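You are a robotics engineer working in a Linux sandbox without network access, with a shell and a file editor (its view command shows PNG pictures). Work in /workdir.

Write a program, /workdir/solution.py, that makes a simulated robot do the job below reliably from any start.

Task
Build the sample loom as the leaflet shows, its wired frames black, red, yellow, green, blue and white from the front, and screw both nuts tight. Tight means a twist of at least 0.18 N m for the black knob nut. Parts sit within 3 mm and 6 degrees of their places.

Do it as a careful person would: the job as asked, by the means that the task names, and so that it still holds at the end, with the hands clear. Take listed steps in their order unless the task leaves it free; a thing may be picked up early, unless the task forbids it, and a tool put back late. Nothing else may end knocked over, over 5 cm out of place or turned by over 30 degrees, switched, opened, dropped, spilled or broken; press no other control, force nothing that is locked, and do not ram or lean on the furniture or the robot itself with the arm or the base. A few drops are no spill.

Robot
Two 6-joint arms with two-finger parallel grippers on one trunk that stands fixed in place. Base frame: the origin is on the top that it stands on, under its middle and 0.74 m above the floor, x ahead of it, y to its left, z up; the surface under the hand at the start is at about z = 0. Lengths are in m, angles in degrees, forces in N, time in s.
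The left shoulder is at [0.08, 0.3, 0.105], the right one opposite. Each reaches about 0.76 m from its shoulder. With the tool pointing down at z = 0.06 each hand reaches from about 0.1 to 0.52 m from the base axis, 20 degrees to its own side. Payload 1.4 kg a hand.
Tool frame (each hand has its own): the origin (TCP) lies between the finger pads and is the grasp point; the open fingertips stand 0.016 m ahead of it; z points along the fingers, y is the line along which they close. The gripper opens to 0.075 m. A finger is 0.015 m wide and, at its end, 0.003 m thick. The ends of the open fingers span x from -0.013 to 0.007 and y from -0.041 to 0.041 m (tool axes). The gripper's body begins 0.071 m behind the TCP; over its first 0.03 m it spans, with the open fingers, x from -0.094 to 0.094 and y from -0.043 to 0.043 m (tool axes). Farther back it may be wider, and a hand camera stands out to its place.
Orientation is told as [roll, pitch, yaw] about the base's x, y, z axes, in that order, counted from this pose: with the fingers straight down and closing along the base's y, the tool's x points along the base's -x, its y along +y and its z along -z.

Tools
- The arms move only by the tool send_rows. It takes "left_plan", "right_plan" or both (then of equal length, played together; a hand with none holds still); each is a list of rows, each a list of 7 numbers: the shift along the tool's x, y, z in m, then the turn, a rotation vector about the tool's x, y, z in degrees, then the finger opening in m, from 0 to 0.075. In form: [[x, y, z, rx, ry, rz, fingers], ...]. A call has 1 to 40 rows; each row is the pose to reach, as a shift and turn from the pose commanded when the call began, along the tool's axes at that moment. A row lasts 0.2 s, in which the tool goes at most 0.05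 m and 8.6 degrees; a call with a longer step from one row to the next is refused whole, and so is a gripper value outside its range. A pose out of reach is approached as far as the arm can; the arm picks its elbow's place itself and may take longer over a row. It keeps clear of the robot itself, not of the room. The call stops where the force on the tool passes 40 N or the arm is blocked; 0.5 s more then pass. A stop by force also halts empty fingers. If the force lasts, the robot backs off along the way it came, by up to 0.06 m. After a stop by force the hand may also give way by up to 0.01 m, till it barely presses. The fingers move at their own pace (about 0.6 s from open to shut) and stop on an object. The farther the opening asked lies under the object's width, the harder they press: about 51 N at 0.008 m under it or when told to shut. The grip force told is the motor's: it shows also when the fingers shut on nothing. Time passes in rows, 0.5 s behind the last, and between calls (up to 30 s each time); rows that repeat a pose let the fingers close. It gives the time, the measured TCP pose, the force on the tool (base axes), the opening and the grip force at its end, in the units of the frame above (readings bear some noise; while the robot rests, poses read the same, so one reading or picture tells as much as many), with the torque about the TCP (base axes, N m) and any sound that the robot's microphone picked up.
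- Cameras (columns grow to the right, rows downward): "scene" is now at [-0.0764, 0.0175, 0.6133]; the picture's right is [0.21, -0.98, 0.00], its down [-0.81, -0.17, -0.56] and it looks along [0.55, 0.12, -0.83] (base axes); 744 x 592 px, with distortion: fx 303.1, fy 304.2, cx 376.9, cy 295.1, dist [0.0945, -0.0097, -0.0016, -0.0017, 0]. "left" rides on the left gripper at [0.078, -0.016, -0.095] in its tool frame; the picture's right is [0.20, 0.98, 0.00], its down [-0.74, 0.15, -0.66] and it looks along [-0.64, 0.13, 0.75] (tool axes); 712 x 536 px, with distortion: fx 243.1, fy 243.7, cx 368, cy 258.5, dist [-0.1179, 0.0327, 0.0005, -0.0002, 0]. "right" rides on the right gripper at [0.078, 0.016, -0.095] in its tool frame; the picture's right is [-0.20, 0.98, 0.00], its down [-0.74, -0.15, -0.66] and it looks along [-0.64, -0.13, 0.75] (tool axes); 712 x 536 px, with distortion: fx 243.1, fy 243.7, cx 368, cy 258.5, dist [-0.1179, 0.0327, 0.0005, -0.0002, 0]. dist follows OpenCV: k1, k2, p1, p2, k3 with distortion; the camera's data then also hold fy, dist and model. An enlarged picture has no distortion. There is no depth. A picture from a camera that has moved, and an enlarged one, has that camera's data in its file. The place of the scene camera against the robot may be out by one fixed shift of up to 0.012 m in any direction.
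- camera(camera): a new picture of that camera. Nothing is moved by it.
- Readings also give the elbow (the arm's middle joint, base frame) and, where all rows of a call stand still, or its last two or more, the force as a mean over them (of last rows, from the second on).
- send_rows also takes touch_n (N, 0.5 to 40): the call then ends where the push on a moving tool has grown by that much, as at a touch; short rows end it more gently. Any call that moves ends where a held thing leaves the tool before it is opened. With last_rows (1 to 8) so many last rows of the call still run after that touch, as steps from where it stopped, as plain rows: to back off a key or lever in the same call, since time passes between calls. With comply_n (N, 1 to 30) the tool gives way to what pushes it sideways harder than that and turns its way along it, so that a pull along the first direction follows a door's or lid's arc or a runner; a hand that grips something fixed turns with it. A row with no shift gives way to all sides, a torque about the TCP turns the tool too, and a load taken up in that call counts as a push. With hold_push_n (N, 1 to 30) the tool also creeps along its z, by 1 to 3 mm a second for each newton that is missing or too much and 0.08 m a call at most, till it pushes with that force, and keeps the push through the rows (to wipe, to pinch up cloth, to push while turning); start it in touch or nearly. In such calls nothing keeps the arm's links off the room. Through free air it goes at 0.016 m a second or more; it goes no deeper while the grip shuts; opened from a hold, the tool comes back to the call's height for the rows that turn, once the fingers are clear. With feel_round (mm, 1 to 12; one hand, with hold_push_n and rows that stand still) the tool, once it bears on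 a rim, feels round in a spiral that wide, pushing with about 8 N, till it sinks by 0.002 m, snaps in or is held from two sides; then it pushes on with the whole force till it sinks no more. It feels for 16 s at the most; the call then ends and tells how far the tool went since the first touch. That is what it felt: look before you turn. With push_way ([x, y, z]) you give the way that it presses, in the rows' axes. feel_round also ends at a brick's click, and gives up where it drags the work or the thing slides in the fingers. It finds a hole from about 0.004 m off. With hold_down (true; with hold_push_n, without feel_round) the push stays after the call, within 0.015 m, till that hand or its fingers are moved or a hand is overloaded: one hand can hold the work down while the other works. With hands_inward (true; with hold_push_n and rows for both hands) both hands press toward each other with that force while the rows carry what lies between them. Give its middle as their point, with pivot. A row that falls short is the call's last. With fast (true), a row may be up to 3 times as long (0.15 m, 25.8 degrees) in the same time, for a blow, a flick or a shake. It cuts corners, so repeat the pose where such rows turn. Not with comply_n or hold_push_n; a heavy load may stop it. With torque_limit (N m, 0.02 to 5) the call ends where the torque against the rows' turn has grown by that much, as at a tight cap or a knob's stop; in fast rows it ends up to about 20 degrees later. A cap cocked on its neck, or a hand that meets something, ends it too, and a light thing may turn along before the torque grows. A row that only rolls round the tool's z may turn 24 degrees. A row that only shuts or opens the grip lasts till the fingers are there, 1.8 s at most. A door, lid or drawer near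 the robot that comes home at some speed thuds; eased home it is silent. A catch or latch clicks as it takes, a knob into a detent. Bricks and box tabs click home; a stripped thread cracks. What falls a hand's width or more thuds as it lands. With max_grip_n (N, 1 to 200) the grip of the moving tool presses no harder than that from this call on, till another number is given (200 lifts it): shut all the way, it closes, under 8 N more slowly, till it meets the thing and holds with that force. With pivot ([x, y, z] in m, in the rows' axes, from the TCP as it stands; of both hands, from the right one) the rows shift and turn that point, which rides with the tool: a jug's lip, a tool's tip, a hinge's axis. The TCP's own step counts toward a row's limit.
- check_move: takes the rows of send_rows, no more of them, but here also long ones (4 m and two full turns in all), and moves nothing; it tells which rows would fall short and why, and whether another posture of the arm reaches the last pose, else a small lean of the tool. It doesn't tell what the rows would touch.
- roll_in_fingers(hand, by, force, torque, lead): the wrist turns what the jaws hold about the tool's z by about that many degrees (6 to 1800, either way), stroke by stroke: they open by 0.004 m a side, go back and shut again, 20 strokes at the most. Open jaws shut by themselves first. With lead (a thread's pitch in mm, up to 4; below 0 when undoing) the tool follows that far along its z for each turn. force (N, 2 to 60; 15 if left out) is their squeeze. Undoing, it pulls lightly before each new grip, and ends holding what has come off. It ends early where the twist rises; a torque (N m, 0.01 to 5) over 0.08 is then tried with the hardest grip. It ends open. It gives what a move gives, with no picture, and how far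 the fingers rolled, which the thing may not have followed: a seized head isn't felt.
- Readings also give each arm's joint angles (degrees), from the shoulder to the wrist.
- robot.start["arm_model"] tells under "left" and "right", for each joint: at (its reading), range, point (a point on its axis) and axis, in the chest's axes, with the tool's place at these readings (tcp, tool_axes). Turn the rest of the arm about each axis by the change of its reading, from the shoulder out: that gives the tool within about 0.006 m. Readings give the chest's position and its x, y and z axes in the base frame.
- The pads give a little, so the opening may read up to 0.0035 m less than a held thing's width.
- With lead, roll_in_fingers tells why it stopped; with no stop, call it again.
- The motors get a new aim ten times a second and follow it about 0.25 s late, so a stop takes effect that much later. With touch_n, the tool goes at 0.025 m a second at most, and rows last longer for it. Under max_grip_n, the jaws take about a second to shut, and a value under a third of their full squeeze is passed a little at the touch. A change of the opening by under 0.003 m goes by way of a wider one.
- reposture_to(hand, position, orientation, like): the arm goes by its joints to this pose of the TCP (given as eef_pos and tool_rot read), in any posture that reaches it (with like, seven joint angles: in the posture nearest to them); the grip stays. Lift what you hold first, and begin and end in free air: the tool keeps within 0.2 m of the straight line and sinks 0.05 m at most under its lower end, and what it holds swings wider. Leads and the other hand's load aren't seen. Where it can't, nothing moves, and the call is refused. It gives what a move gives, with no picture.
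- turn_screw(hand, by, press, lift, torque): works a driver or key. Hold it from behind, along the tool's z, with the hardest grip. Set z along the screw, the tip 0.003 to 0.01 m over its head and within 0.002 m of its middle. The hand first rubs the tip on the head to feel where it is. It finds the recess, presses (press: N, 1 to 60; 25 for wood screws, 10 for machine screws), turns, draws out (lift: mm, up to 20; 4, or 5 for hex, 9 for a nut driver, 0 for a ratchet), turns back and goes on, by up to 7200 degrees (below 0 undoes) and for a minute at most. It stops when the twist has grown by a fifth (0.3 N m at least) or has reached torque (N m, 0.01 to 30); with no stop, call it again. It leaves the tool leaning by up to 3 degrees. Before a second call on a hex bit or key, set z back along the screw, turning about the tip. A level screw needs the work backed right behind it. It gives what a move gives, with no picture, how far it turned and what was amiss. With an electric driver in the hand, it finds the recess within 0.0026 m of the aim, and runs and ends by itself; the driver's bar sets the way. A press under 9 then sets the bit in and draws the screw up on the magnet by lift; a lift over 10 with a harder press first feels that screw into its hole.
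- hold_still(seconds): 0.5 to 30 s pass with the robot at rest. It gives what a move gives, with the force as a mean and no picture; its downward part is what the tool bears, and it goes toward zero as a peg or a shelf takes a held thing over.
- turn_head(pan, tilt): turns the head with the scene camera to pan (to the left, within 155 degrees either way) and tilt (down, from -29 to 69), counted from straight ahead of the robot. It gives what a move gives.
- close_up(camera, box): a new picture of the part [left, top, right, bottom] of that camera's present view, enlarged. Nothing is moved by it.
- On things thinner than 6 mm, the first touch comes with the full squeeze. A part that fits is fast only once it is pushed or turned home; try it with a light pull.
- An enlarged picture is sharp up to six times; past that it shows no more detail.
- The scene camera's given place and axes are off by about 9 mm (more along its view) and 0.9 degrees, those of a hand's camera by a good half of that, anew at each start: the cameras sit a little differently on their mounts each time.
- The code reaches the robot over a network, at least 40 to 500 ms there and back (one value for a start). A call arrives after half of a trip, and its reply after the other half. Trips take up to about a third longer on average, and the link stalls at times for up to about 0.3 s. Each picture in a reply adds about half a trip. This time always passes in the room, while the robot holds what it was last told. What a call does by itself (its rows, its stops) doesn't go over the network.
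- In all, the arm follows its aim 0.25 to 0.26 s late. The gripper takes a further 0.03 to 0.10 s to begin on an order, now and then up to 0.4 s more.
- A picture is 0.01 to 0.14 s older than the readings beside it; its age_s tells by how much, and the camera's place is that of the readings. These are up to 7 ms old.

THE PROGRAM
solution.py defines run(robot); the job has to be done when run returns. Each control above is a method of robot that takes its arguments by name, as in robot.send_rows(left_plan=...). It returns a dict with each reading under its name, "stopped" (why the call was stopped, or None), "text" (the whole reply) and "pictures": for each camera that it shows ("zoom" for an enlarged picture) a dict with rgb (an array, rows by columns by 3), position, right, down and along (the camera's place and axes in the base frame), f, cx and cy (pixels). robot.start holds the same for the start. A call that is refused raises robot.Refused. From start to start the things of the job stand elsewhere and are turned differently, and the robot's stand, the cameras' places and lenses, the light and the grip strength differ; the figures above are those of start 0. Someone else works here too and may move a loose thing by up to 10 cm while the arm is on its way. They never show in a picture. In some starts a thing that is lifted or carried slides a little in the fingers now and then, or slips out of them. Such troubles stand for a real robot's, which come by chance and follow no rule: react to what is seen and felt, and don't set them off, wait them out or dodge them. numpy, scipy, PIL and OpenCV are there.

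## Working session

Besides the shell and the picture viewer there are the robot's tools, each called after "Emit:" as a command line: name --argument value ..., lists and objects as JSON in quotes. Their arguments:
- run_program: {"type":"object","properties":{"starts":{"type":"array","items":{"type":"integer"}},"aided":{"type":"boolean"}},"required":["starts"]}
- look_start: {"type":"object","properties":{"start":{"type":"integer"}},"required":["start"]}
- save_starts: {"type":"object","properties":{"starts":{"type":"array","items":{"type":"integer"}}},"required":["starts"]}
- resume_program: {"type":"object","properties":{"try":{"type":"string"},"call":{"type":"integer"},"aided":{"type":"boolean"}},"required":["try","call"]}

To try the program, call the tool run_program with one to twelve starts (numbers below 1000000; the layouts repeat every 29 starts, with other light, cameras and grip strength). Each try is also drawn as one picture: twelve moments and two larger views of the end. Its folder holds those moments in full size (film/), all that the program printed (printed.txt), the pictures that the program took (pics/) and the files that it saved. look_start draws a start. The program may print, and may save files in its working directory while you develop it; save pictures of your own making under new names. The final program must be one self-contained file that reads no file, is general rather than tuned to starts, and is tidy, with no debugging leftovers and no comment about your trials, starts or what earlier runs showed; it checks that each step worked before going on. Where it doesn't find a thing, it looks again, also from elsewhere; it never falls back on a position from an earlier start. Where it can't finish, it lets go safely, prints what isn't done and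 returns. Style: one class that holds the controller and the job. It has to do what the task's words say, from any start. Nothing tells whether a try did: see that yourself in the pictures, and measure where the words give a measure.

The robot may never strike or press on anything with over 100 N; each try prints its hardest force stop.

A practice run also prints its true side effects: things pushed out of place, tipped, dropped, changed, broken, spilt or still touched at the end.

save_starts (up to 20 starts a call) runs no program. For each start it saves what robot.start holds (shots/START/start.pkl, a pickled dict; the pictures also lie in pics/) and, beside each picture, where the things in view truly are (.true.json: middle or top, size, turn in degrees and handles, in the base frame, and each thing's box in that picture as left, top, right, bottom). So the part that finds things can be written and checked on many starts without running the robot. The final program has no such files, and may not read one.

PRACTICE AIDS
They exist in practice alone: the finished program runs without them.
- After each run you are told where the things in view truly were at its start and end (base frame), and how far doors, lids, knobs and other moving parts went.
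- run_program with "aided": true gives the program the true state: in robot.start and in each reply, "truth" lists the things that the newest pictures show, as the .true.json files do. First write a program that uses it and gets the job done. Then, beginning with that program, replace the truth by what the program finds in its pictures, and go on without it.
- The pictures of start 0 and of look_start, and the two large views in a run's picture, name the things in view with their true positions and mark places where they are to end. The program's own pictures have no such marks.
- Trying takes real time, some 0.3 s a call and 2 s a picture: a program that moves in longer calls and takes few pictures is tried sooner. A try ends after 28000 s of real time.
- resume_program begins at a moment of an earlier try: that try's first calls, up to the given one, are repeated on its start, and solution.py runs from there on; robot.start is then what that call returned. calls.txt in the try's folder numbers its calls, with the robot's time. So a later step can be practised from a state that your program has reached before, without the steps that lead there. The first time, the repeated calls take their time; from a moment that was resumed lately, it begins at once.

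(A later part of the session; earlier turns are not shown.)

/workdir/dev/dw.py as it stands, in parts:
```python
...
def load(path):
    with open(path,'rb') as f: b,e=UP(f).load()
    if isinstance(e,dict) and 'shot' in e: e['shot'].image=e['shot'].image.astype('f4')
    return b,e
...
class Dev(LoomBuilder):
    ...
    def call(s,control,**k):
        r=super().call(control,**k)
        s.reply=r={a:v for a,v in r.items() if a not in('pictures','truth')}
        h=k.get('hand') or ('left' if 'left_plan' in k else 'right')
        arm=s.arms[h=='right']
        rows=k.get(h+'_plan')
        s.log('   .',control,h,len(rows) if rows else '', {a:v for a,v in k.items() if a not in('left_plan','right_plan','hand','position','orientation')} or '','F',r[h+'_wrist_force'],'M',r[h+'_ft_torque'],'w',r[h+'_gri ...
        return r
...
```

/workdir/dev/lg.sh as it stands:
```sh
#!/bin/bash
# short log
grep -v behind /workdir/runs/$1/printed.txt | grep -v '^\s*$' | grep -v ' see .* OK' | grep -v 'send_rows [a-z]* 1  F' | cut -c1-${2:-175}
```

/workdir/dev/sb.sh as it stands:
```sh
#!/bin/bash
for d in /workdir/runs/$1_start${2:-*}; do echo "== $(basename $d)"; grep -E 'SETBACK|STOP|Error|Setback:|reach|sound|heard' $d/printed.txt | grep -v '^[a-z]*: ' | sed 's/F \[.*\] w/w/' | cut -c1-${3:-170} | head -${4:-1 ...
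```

View /workdir/start0/pics/000_scene.png

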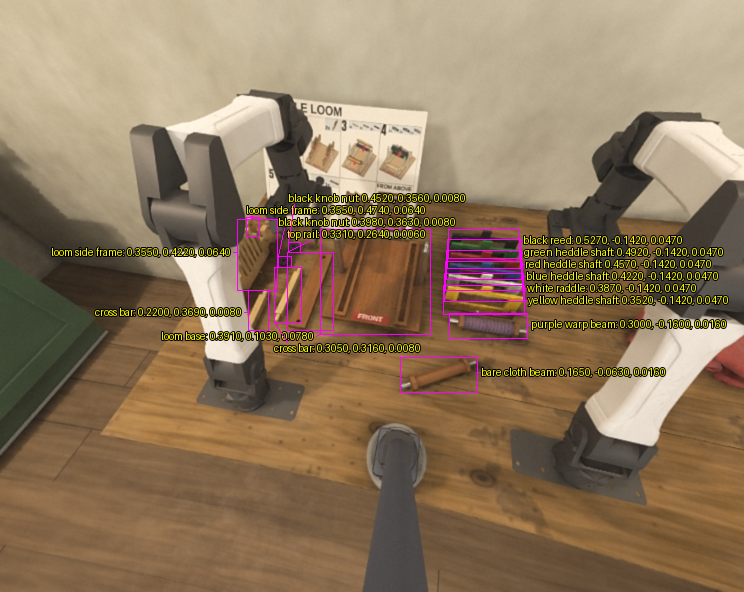

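```bash
cd /workdir; ls runs | tail -20; dev/sb.sh 019 '*' 150 30
```

```text
011_start42
011_start45
011_start47
011_start51
011_start53
012_start0
013_start0
014_start0
015_start0
016_start0
017_start0
018_start0
019_start1
019_start13
019_start14
019_start2
019_start24
019_start3
019_start5
019_start7
== 019_start1
  92  181.0 SETBACK side it does not go down
 231  392.8 SETBACK bar no free way for the arm
 511  883.5 SETBACK rail not found: rail
 540  944.8 SETBACK rail the fingers did not close on it
 554  962.2 SETBACK rail the fingers did not close on it
 571  983.1 SETBACK rail the fingers did not close on it
 586 1000.8 SETBACK rail the fingers did not close on it
 599 1015.5    . send_rows left 1  w 0.0 0.1 STOP stopped in row 1 (left hand): the force on the tool passed its limit at 40 N (the readings are from 
 601 1018.4 SETBACK rail the fingers did not close on it
 620 1049.8 SETBACK rail the fingers did not close on it
 634 1065.5    . send_rows left 1  w 0.0 0.0 STOP stopped in row 1 (left hand): the force on the tool passed its limit at 40 N (the readings are from 
 636 1068.6 SETBACK rail the fingers did not close on it
lib.Setback: rail is not fitted
== 019_start13
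 164  255.5 SETBACK cloth it does not go down
 191  302.6    . send_rows left 5  w 0.0396 0.1  ('left hand out of reach, approached as far as the arm can', "row 4 (row 4: the arm would meet the ro
 193  303.8    . send_rows left 3  w 0.0396 0.0  ('left hand out of reach, approached as far as the arm can', "row 2 (row 2: the arm would meet the ro
 194  305.0    . send_rows left 3  w 0.0396 0.0  ('left hand out of reach, approached as far as the arm can', "row 2 (row 2: the arm would meet the ro
 195  306.0    . send_rows left 3  w 0.0396 0.1  ('left hand out of reach, approached as far as the arm can', "row 2 (row 2: the arm would meet the ro
 196  307.0    . send_rows left 3  w 0.0396 0.0  ('left hand out of reach, approached as far as the arm can', "row 2 (row 2: the arm would meet the ro
 197  308.0    . send_rows left 3  w 0.0396 0.0  ('left hand out of reach, approached as far as the arm can', "row 2 (row 2: the arm would meet the ro
 198  309.0    . send_rows left 3  w 0.0396 0.0  ('left hand out of reach, approached as far as the arm can', "row 2 (row 2: the arm would meet the ro
 199  310.0    . send_rows left 3  w 0.0396 0.1  ('left hand out of reach, approached as far as the arm can', "row 2 (row 2: the arm would meet the ro
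 202  313.7 SETBACK bar the fingers did not close on it
 208  332.6    . send_rows left 5  w 0.0401 0.1  ('left hand out of reach, approached as far as the arm can', "row 4 (row 4: the arm would meet the ro
 210  333.8    . send_rows left 3  w 0.0401 0.1  ('left hand out of reach, approached as far as the arm can', "row 2 (row 2: the arm would meet the ro
 211  334.8    . send_rows left 3  w 0.0401 0.1  ('left hand out of reach, approached as far as the arm can', "row 2 (row 2: the arm would meet the ro
 212  335.8    . send_rows left 3  w 0.0401 0.2  ('left hand out of reach, approached as far as the arm can', "row 2 (row 2: the arm would meet the ro
 213  336.8    . send_rows left 3  w 0.0401 0.1  ('left hand out of reach, approached as far as the arm can', "row 2 (row 2: the arm would meet the ro
 214  337.8    . send_rows left 3  w 0.0401 0.1  ('left hand out of reach, approached as far as the arm can', "row 2 (row 2: the arm would meet the ro
 215  338.8    . send_rows left 3  w 0.0401 0.0  ('left hand out of reach, approached as far as the arm can', "row 2 (row 2: the arm would meet the ro
 216  339.8    . send_rows left 3  w 0.0401 0.1  ('left hand out of reach, approached as far as the arm can', "row 2 (row 2: the arm would meet the ro
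 219  343.4    . send_rows left 5  w 0.0281 0.3  ('left hand out of reach, approached as far as the arm can', "row 4 (row 4: the arm would meet the ro
 219  343.4 SETBACK bar the fingers did not close on it
 224  361.4    . send_rows left 5  w 0.0401 0.1  ('left hand out of reach, approached as far as the arm can', "row 4 (row 4: the arm would meet the ro
 226  362.7    . send_rows left 3  w 0.0401 0.0  ('left hand out of reach, approached as far as the arm can', "row 2 (row 2: the arm would meet the ro
 227  363.7    . send_rows left 3  w 0.0401 0.0  ('left hand out of reach, approached as far as the arm can', "row 2 (row 2: the arm would meet the ro
 228  364.7    . send_rows left 3  w 0.0401 0.1  ('left hand out of reach, approached as far as the arm can', "row 2 (row 2: the arm would meet the ro
 229  365.7    . send_rows left 3  w 0.0401 0.0  ('left hand out of reach, approached as far as the arm can', "row 2 (row 2: the arm would meet the ro
 230  366.7    . send_rows left 3  w 0.0401 0.0  ('left hand out of reach, approached as far as the arm can', "row 2 (row 2: the arm would meet the ro
 231  367.7    . send_rows left 3  w 0.0401 0.1  ('left hand out of reach, approached as far as the arm can', "row 2 (row 2: the arm would meet the ro
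 232  368.7    . send_rows left 3  w 0.0401 0.1  ('left hand out of reach, approached as far as the arm can', "row 2 (row 2: the arm would meet the ro
 235  372.3    . send_rows left 5  w 0.0281 0.1  ('left hand out of reach, approached as far as the arm can', "row 4 (row 4: the arm would meet the ro
 235  372.3 SETBACK bar the fingers did not close on it
== 019_start14
  72  128.7 SETBACK side it is not where it was
  92  159.1    . send_rows left 36  w 0.0 40.6 STOP stopped in row 13 (left hand): the held thing left the tool; the commanded pose is now the measure
  92  159.1 SETBACK side the arm was stopped on its way
 108  181.6 SETBACK side no free way for the arm
== 019_start2
  29   93.7 SETBACK side no free way for the arm
 358  640.4 SETBACK green it does not lie in its seat
 373  676.8 SETBACK green no free way for the arm
 523  925.7 SETBACK black it does not go down
 549  961.0 SETBACK black it does not go down
 570  990.3 SETBACK black it does not go down
 708 1205.7 SETBACK nut the way is out of reach
 766 1289.5 SETBACK nut the way is out of reach
 785 1316.6 SETBACK nut the part does not show against the loom
 829 1379.1 SETBACK nut the way is out of reach
 893 1466.5 SETBACK nut the way is out of reach
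 951 1547.9 SETBACK nut the way is out of reach
 953 1553.2 SETBACK nut it is not where it was
 992 1692.4 SETBACK nut not found: nut
lib.Setback: nut is not fitted
== 019_start24
   1    2.8    . send_rows left 8  w 0.075 0.0  ('left hand out of reach, approached as far as the arm can', 'row 7 (row 7: joint 4 at its end (1 is a
lib.Setback: the arm cannot rise
== 019_start3
  19   77.4 SETBACK side it is not where it was
 142  264.9    . send_rows right 7  w 0.0364 0.0  ('right hand out of reach, approached as far as the arm can', "row 6 (row 6: the arm would meet the 
 144  266.2    . send_rows right 3  w 0.0364 0.0  ('right hand out of reach, approached as far as the arm can', "row 2 (row 2: the arm would meet the 
 145  267.3    . send_rows right 3  w 0.0364 0.0  ('right hand out of reach, approached as far as the arm can', "row 2 (row 2: the arm would meet the 
 146  268.3    . send_rows right 3  w 0.0364 0.0  ('right hand out of reach, approached as far as the arm can', "row 2 (row 2: the arm would meet the 
 147  269.4    . send_rows right 3  w 0.0364 0.1  ('right hand out of reach, approached as far as the arm can', "row 2 (row 2: the arm would meet the 
 148  270.4    . send_rows right 3  w 0.0364 0.1  ('right hand out of reach, approached as far as the arm can', "row 2 (row 2: the arm would meet the 
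 149  271.5    . send_rows right 3  w 0.0364 0.0  ('right hand out of reach, approached as far as the arm can', "row 2 (row 2: the arm would meet the 
 150  272.6    . send_rows right 3  w 0.0364 0.0  ('right hand out of reach, approached as far as the arm can', "row 2 (row 2: the arm would meet the 
 745 1151.5 SETBACK nut the way is out of reach
 759 1167.9 SETBACK nut the part does not show against the loom
 763 1172.1 SETBACK nut the part does not show against the loom
 767 1176.0 SETBACK nut the part does not show against the loom
 771 1179.0 SETBACK nut the part does not show against the loom
 775 1182.0 SETBACK nut the part does not show against the loom
 779 1185.4 SETBACK nut the part does not show against the loom
 784 1189.7 SETBACK nut the part does not show against the loom
lib.Setback: nut is not fitted
== 019_start5
  22   82.5 SETBACK side it is not between the fingers
  56  143.9 SETBACK side it is not where it was
  62  157.2 SETBACK side it is not where it was
  68  170.5 SETBACK side it is not where it was
 185  365.3 SETBACK bar it did not enter the notches
 204  388.7 SETBACK bar it does not lie in its seat
 241  439.4 SETBACK bar it does not lie in its seat
 274  485.9 SETBACK bar it does not lie in its seat
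 297  526.5 SETBACK bar it did not enter the notches
 311  543.5 SETBACK bar it did not enter the notches
 327  563.3 SETBACK bar it did not enter the notches
 344  583.1 SETBACK bar it did not enter the notches
lib.Setback: bar is not fitted
== 019_start7
  25   84.0 SETBACK side it slipped out of the fingers
  26   85.1    . send_rows left 34  w 0.0 42.2 STOP stopped in row 2 (left hand): the held thing left the tool; the commanded pose is now the measured
  26   85.1 SETBACK side the arm was stopped on its way
  81  166.2 SETBACK side no free way for the arm
 227  388.0 SETBACK bar it did not enter the notches
 329  527.7 SETBACK white it does not go down
 375  577.8 SETBACK white it does not go down
 421  626.3 SETBACK white it does not go down
 470  682.2 SETBACK white it does not go down
 543  777.9 SETBACK blue it did not enter the notches
 580  814.8 SETBACK blue it did not enter the notches
 609  844.9 SETBACK blue it did not enter the notches
 646  886.4 SETBACK blue it does not go down
 666  911.6 SETBACK blue it did not enter the notches
 708  953.5 SETBACK blue it did not enter the notches
 720  967.4 SETBACK blue it did not enter the notches
 753 1000.7 SETBACK blue it did not enter the notches
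lib.Setback: blue is not fitted
```

```bash
cd /workdir; dev/lg.sh 019_start7 170 | awk '$1>=290 && $1<=380' | head -120; ls runs/019_start7 | head -60
```

```text
 290  489.6    . send_rows right 30  F [-1.4, -1.0, -0.7] M [0.0, -0.03, 0.07] w 0.005 54.5  ("right joints allow a turn about the tool's z of", [170.0, -70.0])
 293  489.6  at [1.7 -1.7 107.1 | 0.40 -0.76 -0.40] +- [0.1 0.1 0.1 | 0.06 0.07 0.06] in hand [-1.1 0.1 0.3 | 0.51 -0.75 0.36]
 294  492.9    . send_rows right 3  F [-1.1, -0.5, -1.9] M [0.05, 0.01, -0.01] w 0.005 53.9  ("right joints allow a turn about the tool's z of", [170.0, -70.0])
 300  498.6   settled [-1.3 -0.6 -1.8 | -0.98 1.07 -0.06]
 302  498.6  at [-2.0 -4.4 89.8 | -3.95 1.18 -0.12] +- [0.1 0.1 0.1 | 0.05 0.06 0.05] in hand [-1.0 0.2 0.1 | 0.56 -0.77 0.34]
 304  502.4    . send_rows right 3  F [2.1, 1.0, 1.0] M [0.0, 0.01, 0.0] w 0.005 54.1  ("right joints allow a turn about the tool's z of", [170.0, -70.0])
 309  507.0   settled [-3.9 -3.1 -0.1 | -1.08 1.21 0.06]
 311  507.0  at [-4.2 -5.9 93.3 | -3.80 1.17 0.05] +- [0.1 0.1 0.1 | 0.05 0.06 0.05] in hand [-0.7 0.3 -0.5 | 0.70 -0.81 0.34]
 318  515.0   settled [-4.4 -3.6 -0.0 | -1.20 1.40 0.01]
 320  515.0  at [-5.0 -6.9 92.3 | -4.20 1.49 -0.01] +- [0.1 0.1 0.1 | 0.05 0.06 0.04] in hand [-0.7 0.3 -0.6 | 0.72 -0.86 0.32]
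 322  518.3   settled [0.5 1.0 -0.4 | -0.23 0.21 0.33]
 323  522.2    . send_rows right 16  F [1.6, 1.2, 0.8] M [-0.02, 0.01, 0.03] w 0.005 53.5  ("right joints allow a turn about the tool's z of", [170.0, -70.0])
 325  522.2  at [2.8 -2.5 76.5 | -0.22 -0.02 -0.61] +- [0.1 0.1 0.1 | 0.05 0.06 0.05] in hand [-1.2 0.1 0.3 | 0.57 -0.79 0.32]
 326  525.8    . send_rows right 6  F [2.0, 0.9, 0.7] M [-0.02, 0.03, 0.0] w 0.005 54.0  ("right joints allow a turn about the tool's z of", [170.0, -70.0])
 327  527.7    . send_rows right 6  F [2.0, 1.2, 0.9] M [-0.04, 0.02, 0.01] w 0.005 54.2  ("right joints allow a turn about the tool's z of", [170.0, -70.0])
 329  527.7  at [2.3 -1.3 51.0 | 0.28 -0.52 -0.28] +- [0.1 0.1 0.1 | 0.05 0.07 0.05] in hand [-1.2 0.1 0.2 | 0.53 -0.78 0.36]
 329  527.7 SETBACK white it does not go down
 330  532.2    . send_rows right 11  F [-2.2, -2.0, -1.5] M [-0.01, -0.03, 0.03] w 0.005 54.4  ("right joints allow a turn about the tool's z of", [170.0, -70.0])
 330  532.2 MARK s6_12
 331  533.8    . send_rows right 4  F [0.7, -0.7, 0.8] M [-0.03, -0.01, -0.01] w 0.005 54.2  ("right joints allow a turn about the tool's z of", [170.0, -70.0])
 334  533.8  at [1.4 1.8 103.2 | 0.55 -0.39 0.14] +- [0.1 0.1 0.1 | 0.06 0.07 0.06] in hand [-1.1 0.0 0.2 | 0.56 -0.77 0.32]
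 337  539.2    . send_rows right 3  F [0.3, -0.4, 0.1] M [-0.01, 0.01, 0.03] w 0.005 53.5  ("right joints allow a turn about the tool's z of", [170.0, -70.0])
 341  543.0   settled [-2.9 -2.3 0.6 | -0.96 0.79 0.19]
 343  543.0  at [-3.5 -5.3 93.3 | -3.82 0.75 0.08] +- [0.1 0.1 0.1 | 0.05 0.06 0.05] in hand [-1.1 0.1 0.3 | 0.55 -0.64 0.29]
 350  550.8   settled [0.1 -5.7 -1.9 | -0.74 1.23 -0.42]
 352  550.8  at [-0.6 -8.3 91.4 | -3.70 1.25 -0.42] +- [0.1 0.1 0.1 | 0.05 0.06 0.04] in hand [-1.1 0.1 0.2 | 0.53 -0.67 0.27]
 359  558.8   settled [-1.5 -1.2 1.2 | -0.48 0.66 0.12]
 361  558.8  at [-1.2 -4.7 94.0 | -3.43 0.64 0.02] +- [0.1 0.1 0.1 | 0.05 0.06 0.04] in hand [-1.2 0.1 0.2 | 0.54 -0.62 0.26]
 367  566.4    . send_rows right 3  F [3.0, 0.8, 1.4] M [-0.01, 0.0, 0.0] w 0.005 53.9  ("right joints allow a turn about the tool's z of", [170.0, -70.0])
 368  567.3   settled [1.9 2.3 9.2 | 0.77 -0.54 0.07]
 369  572.0    . send_rows right 20  F [1.3, 0.8, 0.8] M [-0.05, -0.04, 0.02] w 0.005 54.6  ("right joints allow a turn about the tool's z of", [170.0, -70.0])
 371  572.0  at [4.1 -2.3 76.9 | -0.13 -0.40 -0.64] +- [0.1 0.1 0.1 | 0.05 0.06 0.05] in hand [-1.3 -0.0 0.5 | 0.48 -0.76 0.25]
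 372  575.8    . send_rows right 7  F [2.2, 1.6, 0.2] M [-0.02, -0.01, -0.02] w 0.005 54.1  ("right joints allow a turn about the tool's z of", [170.0, -70.0])
 373  577.8    . send_rows right 6  F [1.8, 1.0, 2.1] M [-0.08, 0.09, -0.01] w 0.005 54.0  ("right joints allow a turn about the tool's z of", [170.0, -70.0])
 375  577.8  at [1.7 -0.4 50.3 | 0.35 -0.46 -0.14] +- [0.1 0.1 0.1 | 0.05 0.07 0.04] in hand [-1.2 0.0 0.3 | 0.48 -0.67 0.28]
 375  577.8 SETBACK white it does not go down
 376  582.6    . send_rows right 11  F [-2.3, -1.9, -2.6] M [-0.01, 0.0, -0.04] w 0.005 53.7  ("right joints allow a turn about the tool's z of", [170.0, -70.0])
 376  582.6 MARK s6_13
 377  584.1    . send_rows right 4  F [-2.9, -1.1, -2.0] M [0.02, -0.04, -0.04] w 0.005 53.9  ("right joints allow a turn about the tool's z of", [170.0, -70.0])
 380  584.1  at [-4.8 -3.2 98.9 | -0.52 0.96 0.11] +- [0.1 0.1 0.1 | 0.05 0.06 0.05] in hand [-1.1 0.0 0.2 | 0.52 -0.65 0.25]
calls.txt
dbg
film
film.png
pics
printed.txt
solution.py
state_fail.pkl
state_s0_1.pkl
state_s0_2.pkl
state_s0_3.pkl
state_s1_4.pkl
state_s1_5.pkl
state_s2_6.pkl
state_s3_7.pkl
state_s4_8.pkl
state_s4_9.pkl
state_s5_10.pkl
state_s6_11.pkl
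state_s6_12.pkl
state_s6_13.pkl
state_s6_14.pkl
state_s6_15.pkl
state_s7_16.pkl
state_s7_17.pkl
state_s7_18.pkl
state_s7_19.pkl
state_s7_20.pkl
state_s7_21.pkl
state_s7_22.pkl
state_s7_23.pkl
```

```bash
cd /workdir; grep -v ' see ' runs/019_start7/printed.txt | sed 's/  ("right joints.*//' | awk '$1>=290 && $1<=329' | cut -c1-150; python3 - <<'E'
import sys; sys.path.insert(0,'/workdir/dev')
from dw import *
b,e=load('/workdir/runs/019_start7/state_s6_12.pkl')
np.set_printoptions(precision=2,suppress=True)
for a in b.arms: print(a.hand,a.play,a.droop,a.joints,'\n',a.errors)
E
```

```text
 290  489.6    . send_rows right 30  F [-1.4, -1.0, -0.7] M [0.0, -0.03, 0.07] w 0.005 54.5
 290  489.6       behind [ 0.91 -0.08  2.   -2.09 -0.8  -0.69]
 293  489.6  at [1.7 -1.7 107.1 | 0.40 -0.76 -0.40] +- [0.1 0.1 0.1 | 0.06 0.07 0.06] in hand [-1.1 0.1 0.3 | 0.51 -0.75 0.36]
 294  492.9    . send_rows right 3  F [-1.1, -0.5, -1.9] M [0.05, 0.01, -0.01] w 0.005 53.9
 294  492.9       behind [ 1.   -0.43  2.78 -1.47 -1.11 -0.04]
 295  494.0    . send_rows right 1  F [-2.6, -0.9, -2.3] M [0.0, -0.04, 0.02] w 0.005 53.9
 295  494.0       behind [ 0.76 -0.42  3.07 -1.58 -0.55 -0.19]
 296  495.0    . send_rows right 1  F [1.5, -0.4, 0.2] M [0.03, -0.03, 0.0] w 0.005 54.2
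 296  495.0       behind [ 0.71 -0.59  3.15 -0.8   0.29  0.31]
 297  495.9    . send_rows right 1  F [0.1, -1.2, -0.9] M [0.03, -0.02, -0.04] w 0.005 53.7
 297  495.9       behind [ 0.79 -1.33  3.43 -1.35  0.22  0.32]
 298  496.8    . send_rows right 1  F [-0.9, -0.7, -2.3] M [0.03, -0.05, -0.03] w 0.005 53.8
 298  496.8       behind [ 0.82 -1.57  3.61 -1.61  0.1   0.05]
 299  497.7    . send_rows right 1  F [-0.9, -0.6, -0.4] M [0.02, -0.01, -0.02] w 0.005 54.7
 299  497.7       behind [ 0.73 -1.26  3.17 -1.26 -0.59 -0.32]
 300  498.6    . send_rows right 1  F [2.5, 0.8, 1.4] M [-0.03, 0.01, -0.03] w 0.005 54.5
 300  498.6       behind [ 0.73 -1.45  3.18 -1.39  0.14 -0.24]
 300  498.6   settled [-1.3 -0.6 -1.8 | -0.98 1.07 -0.06]
 302  498.6  at [-2.0 -4.4 89.8 | -3.95 1.18 -0.12] +- [0.1 0.1 0.1 | 0.05 0.06 0.05] in hand [-1.0 0.2 0.1 | 0.56 -0.77 0.34]
 303  501.0    . send_rows right 1  F [-1.4, -1.7, -2.0] M [0.01, 0.0, -0.04] w 0.005 53.9
 303  501.0       behind [ 0.84 -1.32  3.01 -1.83  0.09  0.02]
 304  502.4    . send_rows right 3  F [2.1, 1.0, 1.0] M [0.0, 0.01, 0.0] w 0.005 54.1
 304  502.4       behind [ 0.76 -1.87  3.06 -2.14 -0.21 -0.17]
 305  503.3    . send_rows right 1  F [-2.2, -0.6, -2.1] M [0.04, -0.01, -0.05] w 0.005 54.3
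 305  503.3       behind [ 0.83 -1.64  2.22 -1.91 -0.9   0.31]
 306  504.2    . send_rows right 1  F [-2.3, -1.4, -1.9] M [0.04, -0.06, -0.04] w 0.005 54.3
 306  504.2       behind [ 0.79 -1.4   2.9  -2.07 -0.78  0.14]
 307  505.1    . send_rows right 1  F [0.1, 0.4, -0.1] M [-0.06, -0.04, -0.02] w 0.005 53.8
 307  505.1       behind [ 0.75  0.13  2.77 -1.91 -0.27 -0.48]
 308  506.1    . send_rows right 1  F [0.9, 0.4, 0.2] M [-0.03, -0.03, -0.02] w 0.005 53.7
 308  506.1       behind [ 0.7  -0.03  2.67 -1.59 -0.63 -0.21]
 309  507.0    . send_rows right 1  F [-2.3, -1.4, -1.5] M [0.05, -0.02, 0.06] w 0.005 53.9
 309  507.0       behind [ 0.73 -0.53  2.81 -1.61 -0.72 -0.29]
 309  507.0   settled [-3.9 -3.1 -0.1 | -1.08 1.21 0.06]
 311  507.0  at [-4.2 -5.9 93.3 | -3.80 1.17 0.05] +- [0.1 0.1 0.1 | 0.05 0.06 0.05] in hand [-0.7 0.3 -0.5 | 0.70 -0.81 0.34]
 312  509.4    . send_rows right 1  F [0.6, 0.1, -0.4] M [-0.01, 0.02, 0.03] w 0.005 53.8
 312  509.4       behind [ 0.66  0.18  2.31 -1.2  -0.61 -0.18]
 313  510.3    . send_rows right 1  F [-1.9, -1.6, -1.6] M [0.04, 0.01, 0.0] w 0.005 54.0
 313  510.3       behind [ 0.66 -0.28  2.71 -1.77 -0.47  0.22]
 314  511.2    . send_rows right 1  F [0.9, 1.1, 0.4] M [0.05, 0.04, 0.02] w 0.005 53.5
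 314  511.2       behind [ 0.72 -1.59  3.31 -2.06 -0.52 -0.09]
 315  512.1    . send_rows right 1  F [1.0, 1.4, 0.4] M [0.05, 0.01, 0.0] w 0.005 54.1
 315  512.1       behind [ 0.78 -1.57  3.2  -1.66 -0.59 -0.5 ]
 316  513.0    . send_rows right 1  F [1.2, -0.8, 0.1] M [0.0, -0.02, 0.01] w 0.005 54.7
 316  513.0       behind [ 0.77 -1.67  3.38 -1.89 -0.51 -0.78]
 317  514.1    . send_rows right 1  F [1.7, 0.7, 0.5] M [-0.01, 0.0, 0.0] w 0.005 53.5
 317  514.1       behind [ 0.71 -1.64  3.34 -1.76 -0.53 -0.2 ]
 318  515.0    . send_rows right 1  F [0.9, 1.2, 1.0] M [0.0, 0.03, 0.02] w 0.005 53.8
 318  515.0       behind [ 0.72 -1.64  3.6  -2.15 -0.53  0.14]
 318  515.0   settled [-4.4 -3.6 -0.0 | -1.20 1.40 0.01]
 320  515.0  at [-5.0 -6.9 92.3 | -4.20 1.49 -0.01] +- [0.1 0.1 0.1 | 0.05 0.06 0.04] in hand [-0.7 0.3 -0.6 | 0.72 -0.86 0.32]
 321  517.4    . send_rows right 1  F [2.3, 1.6, 0.3] M [-0.03, 0.0, -0.03] w 0.005 53.6
 321  517.4       behind [ 0.66 -1.64  2.76 -1.77  0.05  0.23]
 322  518.3    . send_rows right 1  F [-2.5, -0.4, -3.1] M [0.02, -0.06, -0.02] w 0.005 54.4
 322  518.3       behind [ 0.74 -0.28  3.06 -1.81 -0.24  0.  ]
 322  518.3   settled [0.5 1.0 -0.4 | -0.23 0.21 0.33]
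 323  522.2    . send_rows right 16  F [1.6, 1.2, 0.8] M [-0.02, 0.01, 0.03] w 0.005 53.5
 323  522.2       behind [ 0.33 -1.44  2.58 -1.92  0.16 -0.25]
 325  522.2  at [2.8 -2.5 76.5 | -0.22 -0.02 -0.61] +- [0.1 0.1 0.1 | 0.05 0.06 0.05] in hand [-1.2 0.1 0.3 | 0.57 -0.79 0.32]
 326  525.8    . send_rows right 6  F [2.0, 0.9, 0.7] M [-0.02, 0.03, 0.0] w 0.005 54.0
 326  525.8       behind [ 0.83 -1.54  2.85 -2.06  0.07  0.11]
 327  527.7    . send_rows right 6  F [2.0, 1.2, 0.9] M [-0.04, 0.02, 0.01] w 0.005 54.2
 327  527.7       behind [ 0.78 -1.15  2.54 -1.69 -0.02 -0.36]
 329  527.7  at [2.3 -1.3 51.0 | 0.28 -0.52 -0.28] +- [0.1 0.1 0.1 | 0.05 0.07 0.05] in hand [-1.2 0.1 0.2 | 0.53 -0.78 0.36]
 329  527.7 SETBACK white it does not go down
left [0.29 0.58 0.67 0.57 0.46 0.37] [-0.06  0.06 -0.24  0.11 -0.05  0.04] [112.01  19.87  55.15  81.47   0.02  -0.04] 
 [[-2.42  0.43 -0.53 -0.44  1.55 -2.64]
 [ 0.    0.03 -0.02  0.3  -0.    0.  ]
 [-0.12 -0.01 -0.    0.01 -0.05 -0.04]]
right [0.4  0.62 1.1  0.61 0.29 0.16] [ 0.2  -0.7   0.55 -0.55 -0.38 -0.09] [32.24 27.77 53.05 65.47 34.04 41.85] 
 [[-1.87  0.12  0.75  4.12 -1.37 -5.77]
 [ 0.    0.22  0.18  0.8  -1.03  0.  ]
 [-0.14 -0.03 -0.01  0.01 -0.05 -0.06]]
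```

```bash
cd /workdir; head -5 runs/019_start7/calls.txt | cut -c1-400; sed -n '295,300p' runs/019_start7/calls.txt | cut -c1-400; cat dev/dv.py
```

```text
1 2.8 s send_rows
2 5.1 s send_rows
3 12.0 s send_rows
4 12.9 s reposture_to
5 19.7 s send_rows
295 494.0 s send_rows
296 495.0 s send_rows
297 495.9 s send_rows
298 496.8 s send_rows
299 497.7 s send_rows
300 498.6 s send_rows
"""development wrapper"""
import sys; sys.path.insert(0,'/workdir/dev')
import pickle, time, os, json
from lib import *
import lib
from PIL import Image
np.set_printoptions(precision=2,suppress=True,linewidth=170)
U=np.r_[[1000]*3,[1/DEG]*3]
def draw(shot,targets,scenery,up=1,bright=1.):
    m=visible_edges(shot,targets,scenery,1,most=3000)
    im=cv2.resize(np.clip(shot.image*bright,0,255).astype('u1'),None,fx=up,fy=up,interpolation=cv2.INTER_CUBIC)
    for i,b in enumerate(targets):
        if not (m.owner==i).any(): continue
        for u in pixels(shot,carry(place_of(b),m.local[m.owner==i])):
            x,y=np.round((u+.5)*up-.5).astype(int); im[y:y+1+(up>1),x:x+1+(up>1)]=[(0,255,255),(255,0,255),(0,255,0),(255,255,0)][i%4]
    return im
def mont(ims,cols,out='/workdir/dev/a.png',f=1):
    w=max(i.shape[1] for i in ims);h=max(i.shape[0] for i in ims)
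    W=np.zeros((h*((len(ims)+cols-1)//cols),w*cols,3),'u1')
    for k,i in enumerate(ims): W[(k//cols)*h:(k//cols)*h+i.shape[0],(k%cols)*w:(k%cols)*w+i.shape[1]]=i
    if f!=1: W=cv2.resize(W,None,fx=f,fy=f,interpolation=cv2.INTER_AREA)
    Image.fromarray(W).save(out)
def truth(s):
    th={}
    for c in ['scene','left','right']:
        for t in json.load(open(f'/workdir/shots/{s%29}/pics/000_{c}.true.json'))['things']: th[(t['name'],tuple(t['centre']))]=t
    out=[]
    for t in th.values():
        n=t['name'];c=np.array(t['centre']);y=t['yaw']
        k={'loom base':'base','loom side frame':'side','cross bar':'bar','top rail':'rail','black knob nut':'nut','purple warp beam':'warp','bare cloth beam':'cloth'}.get(n,n.split()[0])
        if k in('base','side') or 'heddle' in n or 'reed' in n or 'raddle' in n: c[2]=t['foot_top_z'][0]
        T=pose(c,rot('z',y+90))
        if k=='base' and T[0,0]<0: T=T@pose(R=rot('z',180))
        out.append((k,T))
    y=[T for k,T in out if k=='yellow'][0]
    out+=[('rack',pose((y[0,3]+.0875,y[1,3],0))),('stand',pose((.355,y[1,3]+.59,0))),('leaflet',pose((y[0,3]+.0875+.103,y[1,3]+.353,0)))]
    return out
def start_number(): return int(os.getcwd().split('start')[-1].split('_')[0])
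```

```bash
cd /workdir; grep -v ' see ' runs/019_start7/printed.txt | sed 's/  ("right joints.*//' | grep -A1 -E '\. (send_rows|reposture_to) right' | grep -v '^--' | paste - - | awk '$1<=292' | sed 's/F \[.*\] w/w/' | cut -c1-150 | awk 'NR%2==0 || /repost/' | head -70
```

```text
   5   19.7    . send_rows right 30  w 0.0751 0.1	   5   19.7       behind [-0.39  0.66 -0.88  0.51 -0.1  -0.17]
   6   20.6    . reposture_to right   w 0.0751 0.0 	   9   20.6   find base True [400.86  39.98   0.  ] -2.1
  10   46.4    . send_rows right 40  w 0.0751 0.1
  14   58.8    . send_rows right 2  w 0.0751 0.1	  14   58.8       behind [-0.43 -0.66  0.4  -0.4   0.16  0.43]
 138  268.7       behind [ 0.98 -0.13  1.16 -0.63 -0.82 -0.57]	 140  270.1    . send_rows right 1  w 0.047 0.1
 141  272.2       behind [ 1.55  0.27  1.5  -0.82 -1.38 -1.19]	 143  273.5    . send_rows right 1  w 0.047 0.0
 144  274.4       behind [ 1.44  0.51  1.33 -0.86 -1.19 -1.28]	 145  275.4    . send_rows right 1  w 0.047 0.0
 146  276.4       behind [ 1.1   0.44  1.32 -0.73 -0.76 -0.96]	 147  277.3    . send_rows right 1  w 0.047 0.0
 148  278.2       behind [ 0.96 -0.36  1.25 -0.47 -0.06 -0.8 ]	 149  279.1    . send_rows right 1  w 0.047 0.1
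 150  280.3       behind [ 0.86 -0.3   1.22  0.21 -0.73 -0.59]	 151  282.4    . send_rows right 7  w 0.0218 53.8
 153  288.9       behind [ 0.81  0.59  0.6  -0.48  0.2  -0.03]	 157  292.9    . send_rows right 3  w 0.0218 53.7
 158  293.8       behind [ 0.89  0.53  1.46 -0.97 -0.03 -0.11]	 159  294.8    . send_rows right 1  w 0.0218 53.8
 162  297.1       behind [ 0.81 -0.86  1.72 -1.26  0.05 -0.81]	 163  298.6    . send_rows right 4  w 0.0218 54.1
 164  300.1       behind [ 0.76 -0.79  1.46 -1.16  0.   -0.05]	 165  301.4    . send_rows right 3  w 0.0218 54.1
 166  303.1       behind [ 0.64  0.46  1.56 -1.33 -0.15 -0.01]	 167  304.9    . send_rows right 5  w 0.0218 53.9
 170  308.0       behind [ 0.55  0.73  1.55 -1.61 -0.32  0.06]	 171  310.4    . send_rows right 8  w 0.0389 0.1
 175  323.9    . send_rows right 8  w 0.0389 0.1	 175  323.9       behind [-0.64 -1.47  1.03 -0.39  0.12 -0.02]
 276  468.7       behind [ 0.68 -1.16  1.92 -0.93 -0.12  0.41]	 278  470.3    . send_rows right 1  w 0.0299 0.0
 279  471.2       behind [ 0.54 -1.18  1.97 -1.22 -1.22 -0.03]	 280  472.2    . send_rows right 1  w 0.0299 0.0
 281  473.2       behind [ 0.22 -1.28  1.63 -1.15 -1.07 -0.4 ]	 282  474.1    . send_rows right 1  w 0.0299 0.1
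 283  476.2       behind [ 0.6   0.29  1.75 -1.25 -1.22 -0.6 ]	 285  477.6    . send_rows right 1  w 0.0299 0.1
 286  478.6       behind [ 0.59 -1.21  1.78 -1.34  0.01 -0.43]	 287  479.9    . send_rows right 1  w 0.0052 54.1
 288  481.9       behind [ 0.62 -0.99  0.51 -0.17 -0.29  0.09]	 290  489.6    . send_rows right 30  w 0.005 54.5
```

```bash
cd /workdir; grep -v ' see ' runs/019_start7/printed.txt | sed 's/  ("right joints.*//' | awk '$1>=132 && $1<=145' | cut -c1-170;  grep -v ' see ' runs/019_start7/printed.txt | sed 's/  ("right joints.*//' | awk '$1>=3 && $1<=20' | cut -c1-170
```

```text
 132  244.8    . send_rows left 8  F [-0.5, 0.5, -0.4] M [-0.01, -0.02, 0.02] w 0.0445 0.0  ("left joints allow a turn about the tool's z of", [60.0, -180.0])
 132  244.8       behind [-0.19 -0.87 -0.68  0.52  0.14  0.37]
 134  244.8  lies warp [80.6 0.5 51.1 | 0.01 -11.42 -0.07]
 134  244.8 MARK s3_7
 134  244.8 PICK cloth right cost 0.3 grip [-0.   -3.08  9.12] [ 0.    0.34 -0.94] [-1.  0.  0.]
 135  255.6    . send_rows left 32  F [0.3, 1.4, 1.3] M [0.0, 0.01, -0.02] w 0.0445 0.1  ("left joints allow a turn about the tool's z of", [110.0, -130.0])
 136  258.1    . send_rows left 9  F [0.6, -1.9, -2.6] M [0.0, 0.01, 0.0] w 0.0445 0.1  ("left joints allow a turn about the tool's z of", [120.0, -120.0])
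 136  258.1       behind [ 0.33 -0.51 -0.09  0.22  0.2   0.43]
 137  266.8    . send_rows right 40  F [0.2, -0.2, -0.2] M [-0.04, 0.0, 0.0] w 0.047 0.0
 138  268.7    . send_rows right 5  F [-0.1, 0.8, 0.1] M [0.01, 0.02, 0.0] w 0.047 0.0
 138  268.7       behind [ 0.98 -0.13  1.16 -0.63 -0.82 -0.57]
 140  270.1    . send_rows right 1  F [1.2, 0.7, 0.2] M [0.0, -0.06, 0.03] w 0.047 0.1
 140  270.1       behind [ 1.09 -0.08  1.18  0.1  -0.11 -0.51]
 140  270.1   settled [1.5 -0.3 -0.0 | -1.17 0.83 -0.15]
 141  272.2    . send_rows right 7  F [-1.1, 0.3, 0.9] M [-0.01, 0.01, 0.0] w 0.047 0.0
 141  272.2       behind [ 1.55  0.27  1.5  -0.82 -1.38 -1.19]
 143  273.5    . send_rows right 1  F [0.4, 0.4, 0.8] M [0.0, 0.04, -0.01] w 0.047 0.0
 143  273.5       behind [ 1.33  0.25  1.35 -0.87 -1.13 -1.07]
 144  274.4    . send_rows right 1  F [-0.7, 0.3, 0.1] M [0.01, 0.0, 0.04] w 0.047 0.0
 144  274.4       behind [ 1.44  0.51  1.33 -0.86 -1.19 -1.28]
 145  275.4    . send_rows right 1  F [0.5, 0.3, 0.3] M [-0.04, 0.02, 0.03] w 0.047 0.0
 145  275.4       behind [ 1.37  0.53  1.32 -0.87 -1.18 -1.44]
   3   12.0    . send_rows left 31  F [1.7, -2.3, -2.6] M [0.06, -0.02, 0.0] w 0.0751 0.0  ("left joints allow a turn about the tool's z of", [120.0, -120.0])
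   3   12.0       behind [ 0.41  0.52 -0.44  0.32 -0.13 -0.15]
   4   12.9    . reposture_to left   F [0.3, -1.0, -1.9] M [0.02, 0.03, -0.02] w 0.0751 0.1 
   5   19.7    . send_rows right 30  F [1.0, 0.0, -0.7] M [0.01, -0.02, 0.02] w 0.0751 0.1
   5   19.7       behind [-0.39  0.66 -0.88  0.51 -0.1  -0.17]
   6   20.6    . reposture_to right   F [0.2, -0.1, -0.7] M [0.01, -0.02, 0.0] w 0.0751 0.0 
   9   20.6   find base True [400.86  39.98   0.  ] -2.1
   9   20.6   find leaflet True [562.38 191.56   0.3 ] 0.7
   9   20.6   find full rack True [ 460.69 -179.73   -0.01] 1.2
   9   20.6   find side True [366.37 382.81   3.58] 1.0
   9   20.6   find side True [365.27 434.59   3.58] 1.0
   9   20.6   find warp True [179.89  73.63  16.  ] 8.4
   9   20.6   find cloth True [ 240.73 -171.44   15.99] -77.1
   9   20.6   find rail True [243.87 210.76   5.97] -82.4
   9   20.6   find bar True [301.87 336.01   7.98] 87.7
   9   20.6   find bar True [290.7  287.98   7.98] -87.2
   9   20.6   find nut True [520.39 302.22   8.  ] -0.0
   9   20.6   find nut True [424.58 294.61   8.01] -0.0
   9   20.6   find stand False  
  10   46.4    . send_rows right 40  F [0.1, -1.4, -1.9] M [-0.02, -0.02, 0.05] w 0.0751 0.1
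  11   47.8    . send_rows right 3  F [0.0, 0.5, 1.0] M [-0.02, -0.07, 0.02] w 0.0751 0.1
  11   47.8       behind [ 0.31  0.5   0.83  0.28  0.42 -0.24]
  13   57.6    . send_rows right 40  F [-0.1, -0.6, 0.6] M [0.04, 0.01, 0.01] w 0.0751 0.0
  14   58.8    . send_rows right 2  F [-1.0, -3.5, 1.3] M [0.07, -0.02, -0.05] w 0.0751 0.1
  14   58.8       behind [-0.43 -0.66  0.4  -0.4   0.16  0.43]
  15   67.6    . send_rows left 40  F [0.5, -0.8, 0.6] M [-0.01, 0.01, 0.0] w 0.0751 0.0  ("left joints allow a turn about the tool's z of", [120.0, -120.0])
  16   69.0    . send_rows left 3  F [0.7, -0.4, 1.1] M [-0.01, 0.04, -0.02] w 0.0751 0.0  ("left joints allow a turn about the tool's z of", [120.0, -120.0])
  16   69.0       behind [-0.09  0.25  0.82 -0.06  0.08  0.26]
  17   69.0 MARK s0_1
  17   69.0 PICK side left cost 1.1 grip [ -5.16   0.   107.61] [ 0.57  0.   -0.82] [0. 1. 0.]
  18   76.0    . send_rows left 25  F [1.2, -0.5, 0.0] M [0.01, 0.0, 0.04] w 0.036 0.0  ("left joints allow a turn about the tool's z of", [110.0, -140.0])
  18   76.0       behind [ 0.19 -0.66  0.93 -0.94 -0.08 -0.21]
  20   77.7    . send_rows left 1  F [-0.5, 0.3, 1.2] M [-0.01, 0.04, 0.0] w 0.036 0.1  ("left joints allow a turn about the tool's z of", [110.0, -140.0])
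  20   77.7       behind [-0.2   0.43  0.49 -0.68 -0.15  0.25]
```

```bash
cd /workdir; sed -i "s/if a not in s.usual and 'mean' not in a/if a not in s.usual and 'mean' not in a and 'allow' not in a/" dev/dw.py; cat > dev/lg.sh <<'E'
#!/bin/bash
# log between two calls: RUN FROM TO [pattern to drop]
sed 's/  ("[a-z]* joints allow.*//' /workdir/runs/$1/printed.txt | grep -v '^\s*$' | awk -v a=${2:-0} -v b=${3:-99999} '$1+0>=a && $1+0<=b' | grep -v -E "${4:-behind|send_rows [a-z]* 1  F}" | cut -c1-${5:-160}
E
dev/lg.sh 019_start5 168 206
```

```text
 169  342.1   settled [-0.5 -0.5 0.0 | 0.06 0.38 -0.34]
 171  345.7    . send_rows left 7  F [-0.3, 0.3, -1.1] M [0.06, -0.04, 0.0] w 0.0148 51.3
 172  345.7   see left bar OK score 0.59 sup 0.60 n 146 [-0.3 -0.4 0.2 | 0.99 -0.57 -0.25] cpu 0.0
 173  353.1    . send_rows left 29  F [0.4, -0.3, 0.6] M [0.01, 0.02, 0.0] w 0.0148 51.6
 174  353.1   see left bar OK score 0.63 sup 0.63 n 145 [-0.1 0.1 0.2 | -0.69 -0.55 -0.01] cpu 0.0
 175  353.1   see left base+side+side OK score 0.66 sup 0.68 n 1535 [0.2 -1.4 -1.5 | -0.15 0.32 0.03] cpu 0.3
 175  353.1   see left bar OK score 0.64 sup 0.64 n 144 [-0.1 0.2 0.2 | -0.25 -0.44 -0.06] cpu 0.1
 176  353.1   see scene base+side+side OK score 0.58 sup 0.59 n 1952 [0.3 0.3 -0.1 | -0.00 0.01 0.02] cpu 0.3
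 176  353.1   see scene bar OK score 0.49 sup 0.50 n 251 [0.1 -0.1 0.5 | -0.07 -0.11 -0.01] cpu 0.0
 176  353.1  at [0.9 2.7 38.7 | -0.09 -1.17 -0.01] +- [0.1 0.1 0.1 | 0.07 0.33 0.06] in hand [-0.0 -0.2 1.0 | -0.74 -0.10 -0.39]
 177  356.9    . send_rows left 3  F [0.1, -0.9, -0.3] M [0.02, 0.03, 0.0] w 0.0148 51.5
 180  360.1   settled [0.0 0.2 -1.0 | -0.13 0.18 0.06]
 181  360.1   see left base+side+side OK score 0.68 sup 0.68 n 1444 [-0.5 -0.2 0.3 | -0.02 0.04 0.01] cpu 0.3
 181  360.1   see left bar OK score 0.65 sup 0.65 n 145 [-0.0 0.2 -0.0 | 0.06 -0.22 -0.07] cpu 0.0
 182  360.1   see scene base+side+side OK score 0.58 sup 0.58 n 1971 [0.0 0.0 -0.1 | -0.00 0.01 0.02] cpu 0.2
 182  360.1   see scene bar OK score 0.49 sup 0.49 n 251 [0.1 -0.1 0.1 | 0.04 -0.17 -0.04] cpu 0.0
 182  360.1  at [0.5 -2.7 26.8 | -3.01 0.09 -0.03] +- [0.1 0.1 0.1 | 0.07 0.31 0.06] in hand [0.0 -0.2 1.1 | -0.76 -0.00 -0.46]
 183  365.3    . send_rows left 14  F [2.2, 0.2, 5.0] M [0.36, 0.05, 0.01] w 0.0148 51.1
 184  365.3   see left base+side+side OK score 0.66 sup 0.68 n 1404 [-0.0 -0.1 -1.4 | 0.15 0.07 -0.05] cpu 0.3
 184  365.3   see left bar OK score 0.68 sup 0.68 n 146 [-0.1 0.1 -0.3 | -0.12 -0.36 -0.09] cpu 0.0
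 185  365.3   see scene base+side+side OK score 0.57 sup 0.58 n 1970 [-0.0 0.2 -0.0 | 0.00 0.00 0.05] cpu 0.3
 185  365.3   see scene bar OK score 0.48 sup 0.49 n 248 [0.2 -0.1 0.4 | 0.07 -0.26 -0.07] cpu 0.0
 185  365.3  at [2.1 -1.2 17.4 | -0.81 -1.26 -0.13] +- [0.1 0.1 0.1 | 0.08 0.33 0.06] in hand [-0.0 -0.1 1.2 | -0.77 -0.08 -0.49]
 185  365.3 SETBACK bar it did not enter the notches
 186  368.9    . send_rows left 5  F [0.2, -0.7, -1.4] M [-0.02, -0.01, -0.03] w 0.0148 50.8
 186  368.9 MARK s4_10
 187  370.7    . send_rows left 4  F [-0.4, -0.5, -0.1] M [-0.04, 0.01, 0.03] w 0.0148 51.3
 188  370.7   see left bar OK score 0.64 sup 0.64 n 145 [-0.1 0.1 -0.3 | 0.04 -0.39 -0.10] cpu 0.0
 189  370.7   see left base+side+side OK score 0.67 sup 0.68 n 1527 [-0.2 -0.4 0.1 | -0.11 0.03 -0.08] cpu 0.3
 189  370.7   see left bar OK score 0.64 sup 0.64 n 144 [-0.0 0.0 -0.0 | -0.07 -0.34 -0.11] cpu 0.0
 190  370.7   see scene base+side+side OK score 0.57 sup 0.59 n 1925 [0.1 0.1 -0.0 | 0.00 0.00 0.03] cpu 0.3
 190  370.7   see scene bar OK score 0.48 sup 0.49 n 251 [0.0 -0.2 0.2 | 0.09 -0.12 -0.02] cpu 0.0
 190  370.7  at [3.0 0.8 34.6 | 0.47 -0.79 0.10] +- [0.1 0.1 0.1 | 0.07 0.33 0.06] in hand [0.0 -0.1 1.0 | -0.66 -0.02 -0.43]
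 192  375.0   settled [-0.2 0.2 -0.8 | 0.06 0.91 0.06]
 193  375.0   see left base+side+side OK score 0.67 sup 0.68 n 1483 [-0.3 -0.1 -0.3 | -0.02 0.09 0.09] cpu 0.3
 193  375.0   see left bar OK score 0.64 sup 0.64 n 145 [-0.0 0.1 -0.1 | -0.02 -0.23 -0.07] cpu 0.0
 194  375.0   see scene base+side+side OK score 0.58 sup 0.58 n 1961 [-0.0 -0.0 -0.1 | -0.00 0.00 0.03] cpu 0.2
 194  375.0   see scene bar OK score 0.47 sup 0.47 n 251 [0.1 -0.0 0.2 | 0.03 -0.12 -0.04] cpu 0.0
 194  375.0  at [-0.1 -2.9 27.9 | -2.90 0.77 -0.09] +- [0.1 0.1 0.1 | 0.07 0.31 0.06] in hand [0.0 -0.1 1.2 | -0.68 -0.00 -0.46]
 195  380.5    . send_rows left 15  F [-1.2, -0.3, -0.6] M [-0.02, -0.02, 0.0] w 0.0148 51.3
 196  380.5   see left base+side+side OK score 0.68 sup 0.68 n 1383 [-0.6 -0.7 -0.4 | 0.08 0.03 -0.15] cpu 0.3
 196  380.5   see left bar OK score 0.61 sup 0.61 n 132 [-0.0 -0.0 -0.2 | 0.22 -0.43 -0.18] cpu 0.0
 197  380.5   see scene base+side+side OK score 0.55 sup 0.57 n 1962 [0.3 0.4 0.0 | 0.00 -0.01 0.10] cpu 0.3
 197  380.5   see scene bar OK score 0.48 sup 0.49 n 202 [0.1 0.0 0.2 | -0.16 -0.34 -0.02] cpu 0.0
 197  380.5  at [-0.0 0.6 5.9 | 0.03 -0.04 -0.12] +- [0.1 0.1 0.1 | 0.09 0.34 0.07] in hand [0.0 -0.1 1.2 | -0.88 0.05 -0.58]
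 198  383.7    . send_rows left 3  F [-0.3, 0.6, 2.0] M [0.16, 0.02, 0.0] w 0.0148 51.3
 199  383.7   see left base+side+side OK score 0.67 sup 0.68 n 1405 [0.2 -0.1 -1.1 | 0.00 0.01 -0.02] cpu 0.3
 199  383.7   see left bar OK score 0.68 sup 0.68 n 122 [0.0 0.1 -0.2 | -0.25 -0.31 -0.06] cpu 0.0
 200  383.7   see scene base+side+side OK score 0.57 sup 0.58 n 1960 [-0.2 0.1 -0.0 | 0.00 0.00 0.06] cpu 0.2
 200  383.7   see scene bar OK score 0.49 sup 0.50 n 181 [0.1 -0.1 0.2 | 0.25 -0.45 -0.12] cpu 0.0
 200  383.7  at [0.1 0.5 0.3 | 0.16 -0.12 0.04] +- [0.1 0.1 0.1 | 0.10 0.35 0.09] in hand [0.1 -0.0 1.1 | -0.94 0.04 -0.62]
 202  388.7    . send_rows left 6  F [-0.3, 0.2, -0.8] M [0.02, -0.01, 0.01] w 0.0218 0.0
 203  388.7   see left base+side+side OK score 0.67 sup 0.68 n 1504 [-0.8 -0.1 1.1 | -0.02 0.22 0.07] cpu 0.3
 203  388.7   see left bar OK score 0.64 sup 0.65 n 179 [-0.1 -0.0 -0.4 | 0.83 -3.19 -0.09] cpu 0.1
 204  388.7   see scene base+side+side OK score 0.58 sup 0.59 n 1993 [0.2 0.0 -0.0 | 0.00 0.00 -0.03] cpu 0.4
 204  388.7   see scene bar OK score 0.53 sup 0.56 n 224 [0.2 0.3 0.8 | -1.14 -0.97 0.14] cpu 0.0
 204  388.7  lies bar [111.3 0.1 68.0 | -0.16 -4.19 0.01]
 204  388.7 SETBACK bar it does not lie in its seat
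 204  388.7 MARK s4_11
 204  388.7 PICK bar left cost 2.3 grip [-0.   -4.5  11.91] [ 0.    0.5  -0.87] [-1.  0.  0.]
 205  397.1    . send_rows left 25  F [-0.9, 0.3, -0.5] M [0.07, -0.05, 0.03] w 0.0218 0.1
 206  399.4    . send_rows left 7  F [0.0, -0.2, -0.2] M [0.02, 0.03, 0.02] w 0.0218 0.0
```

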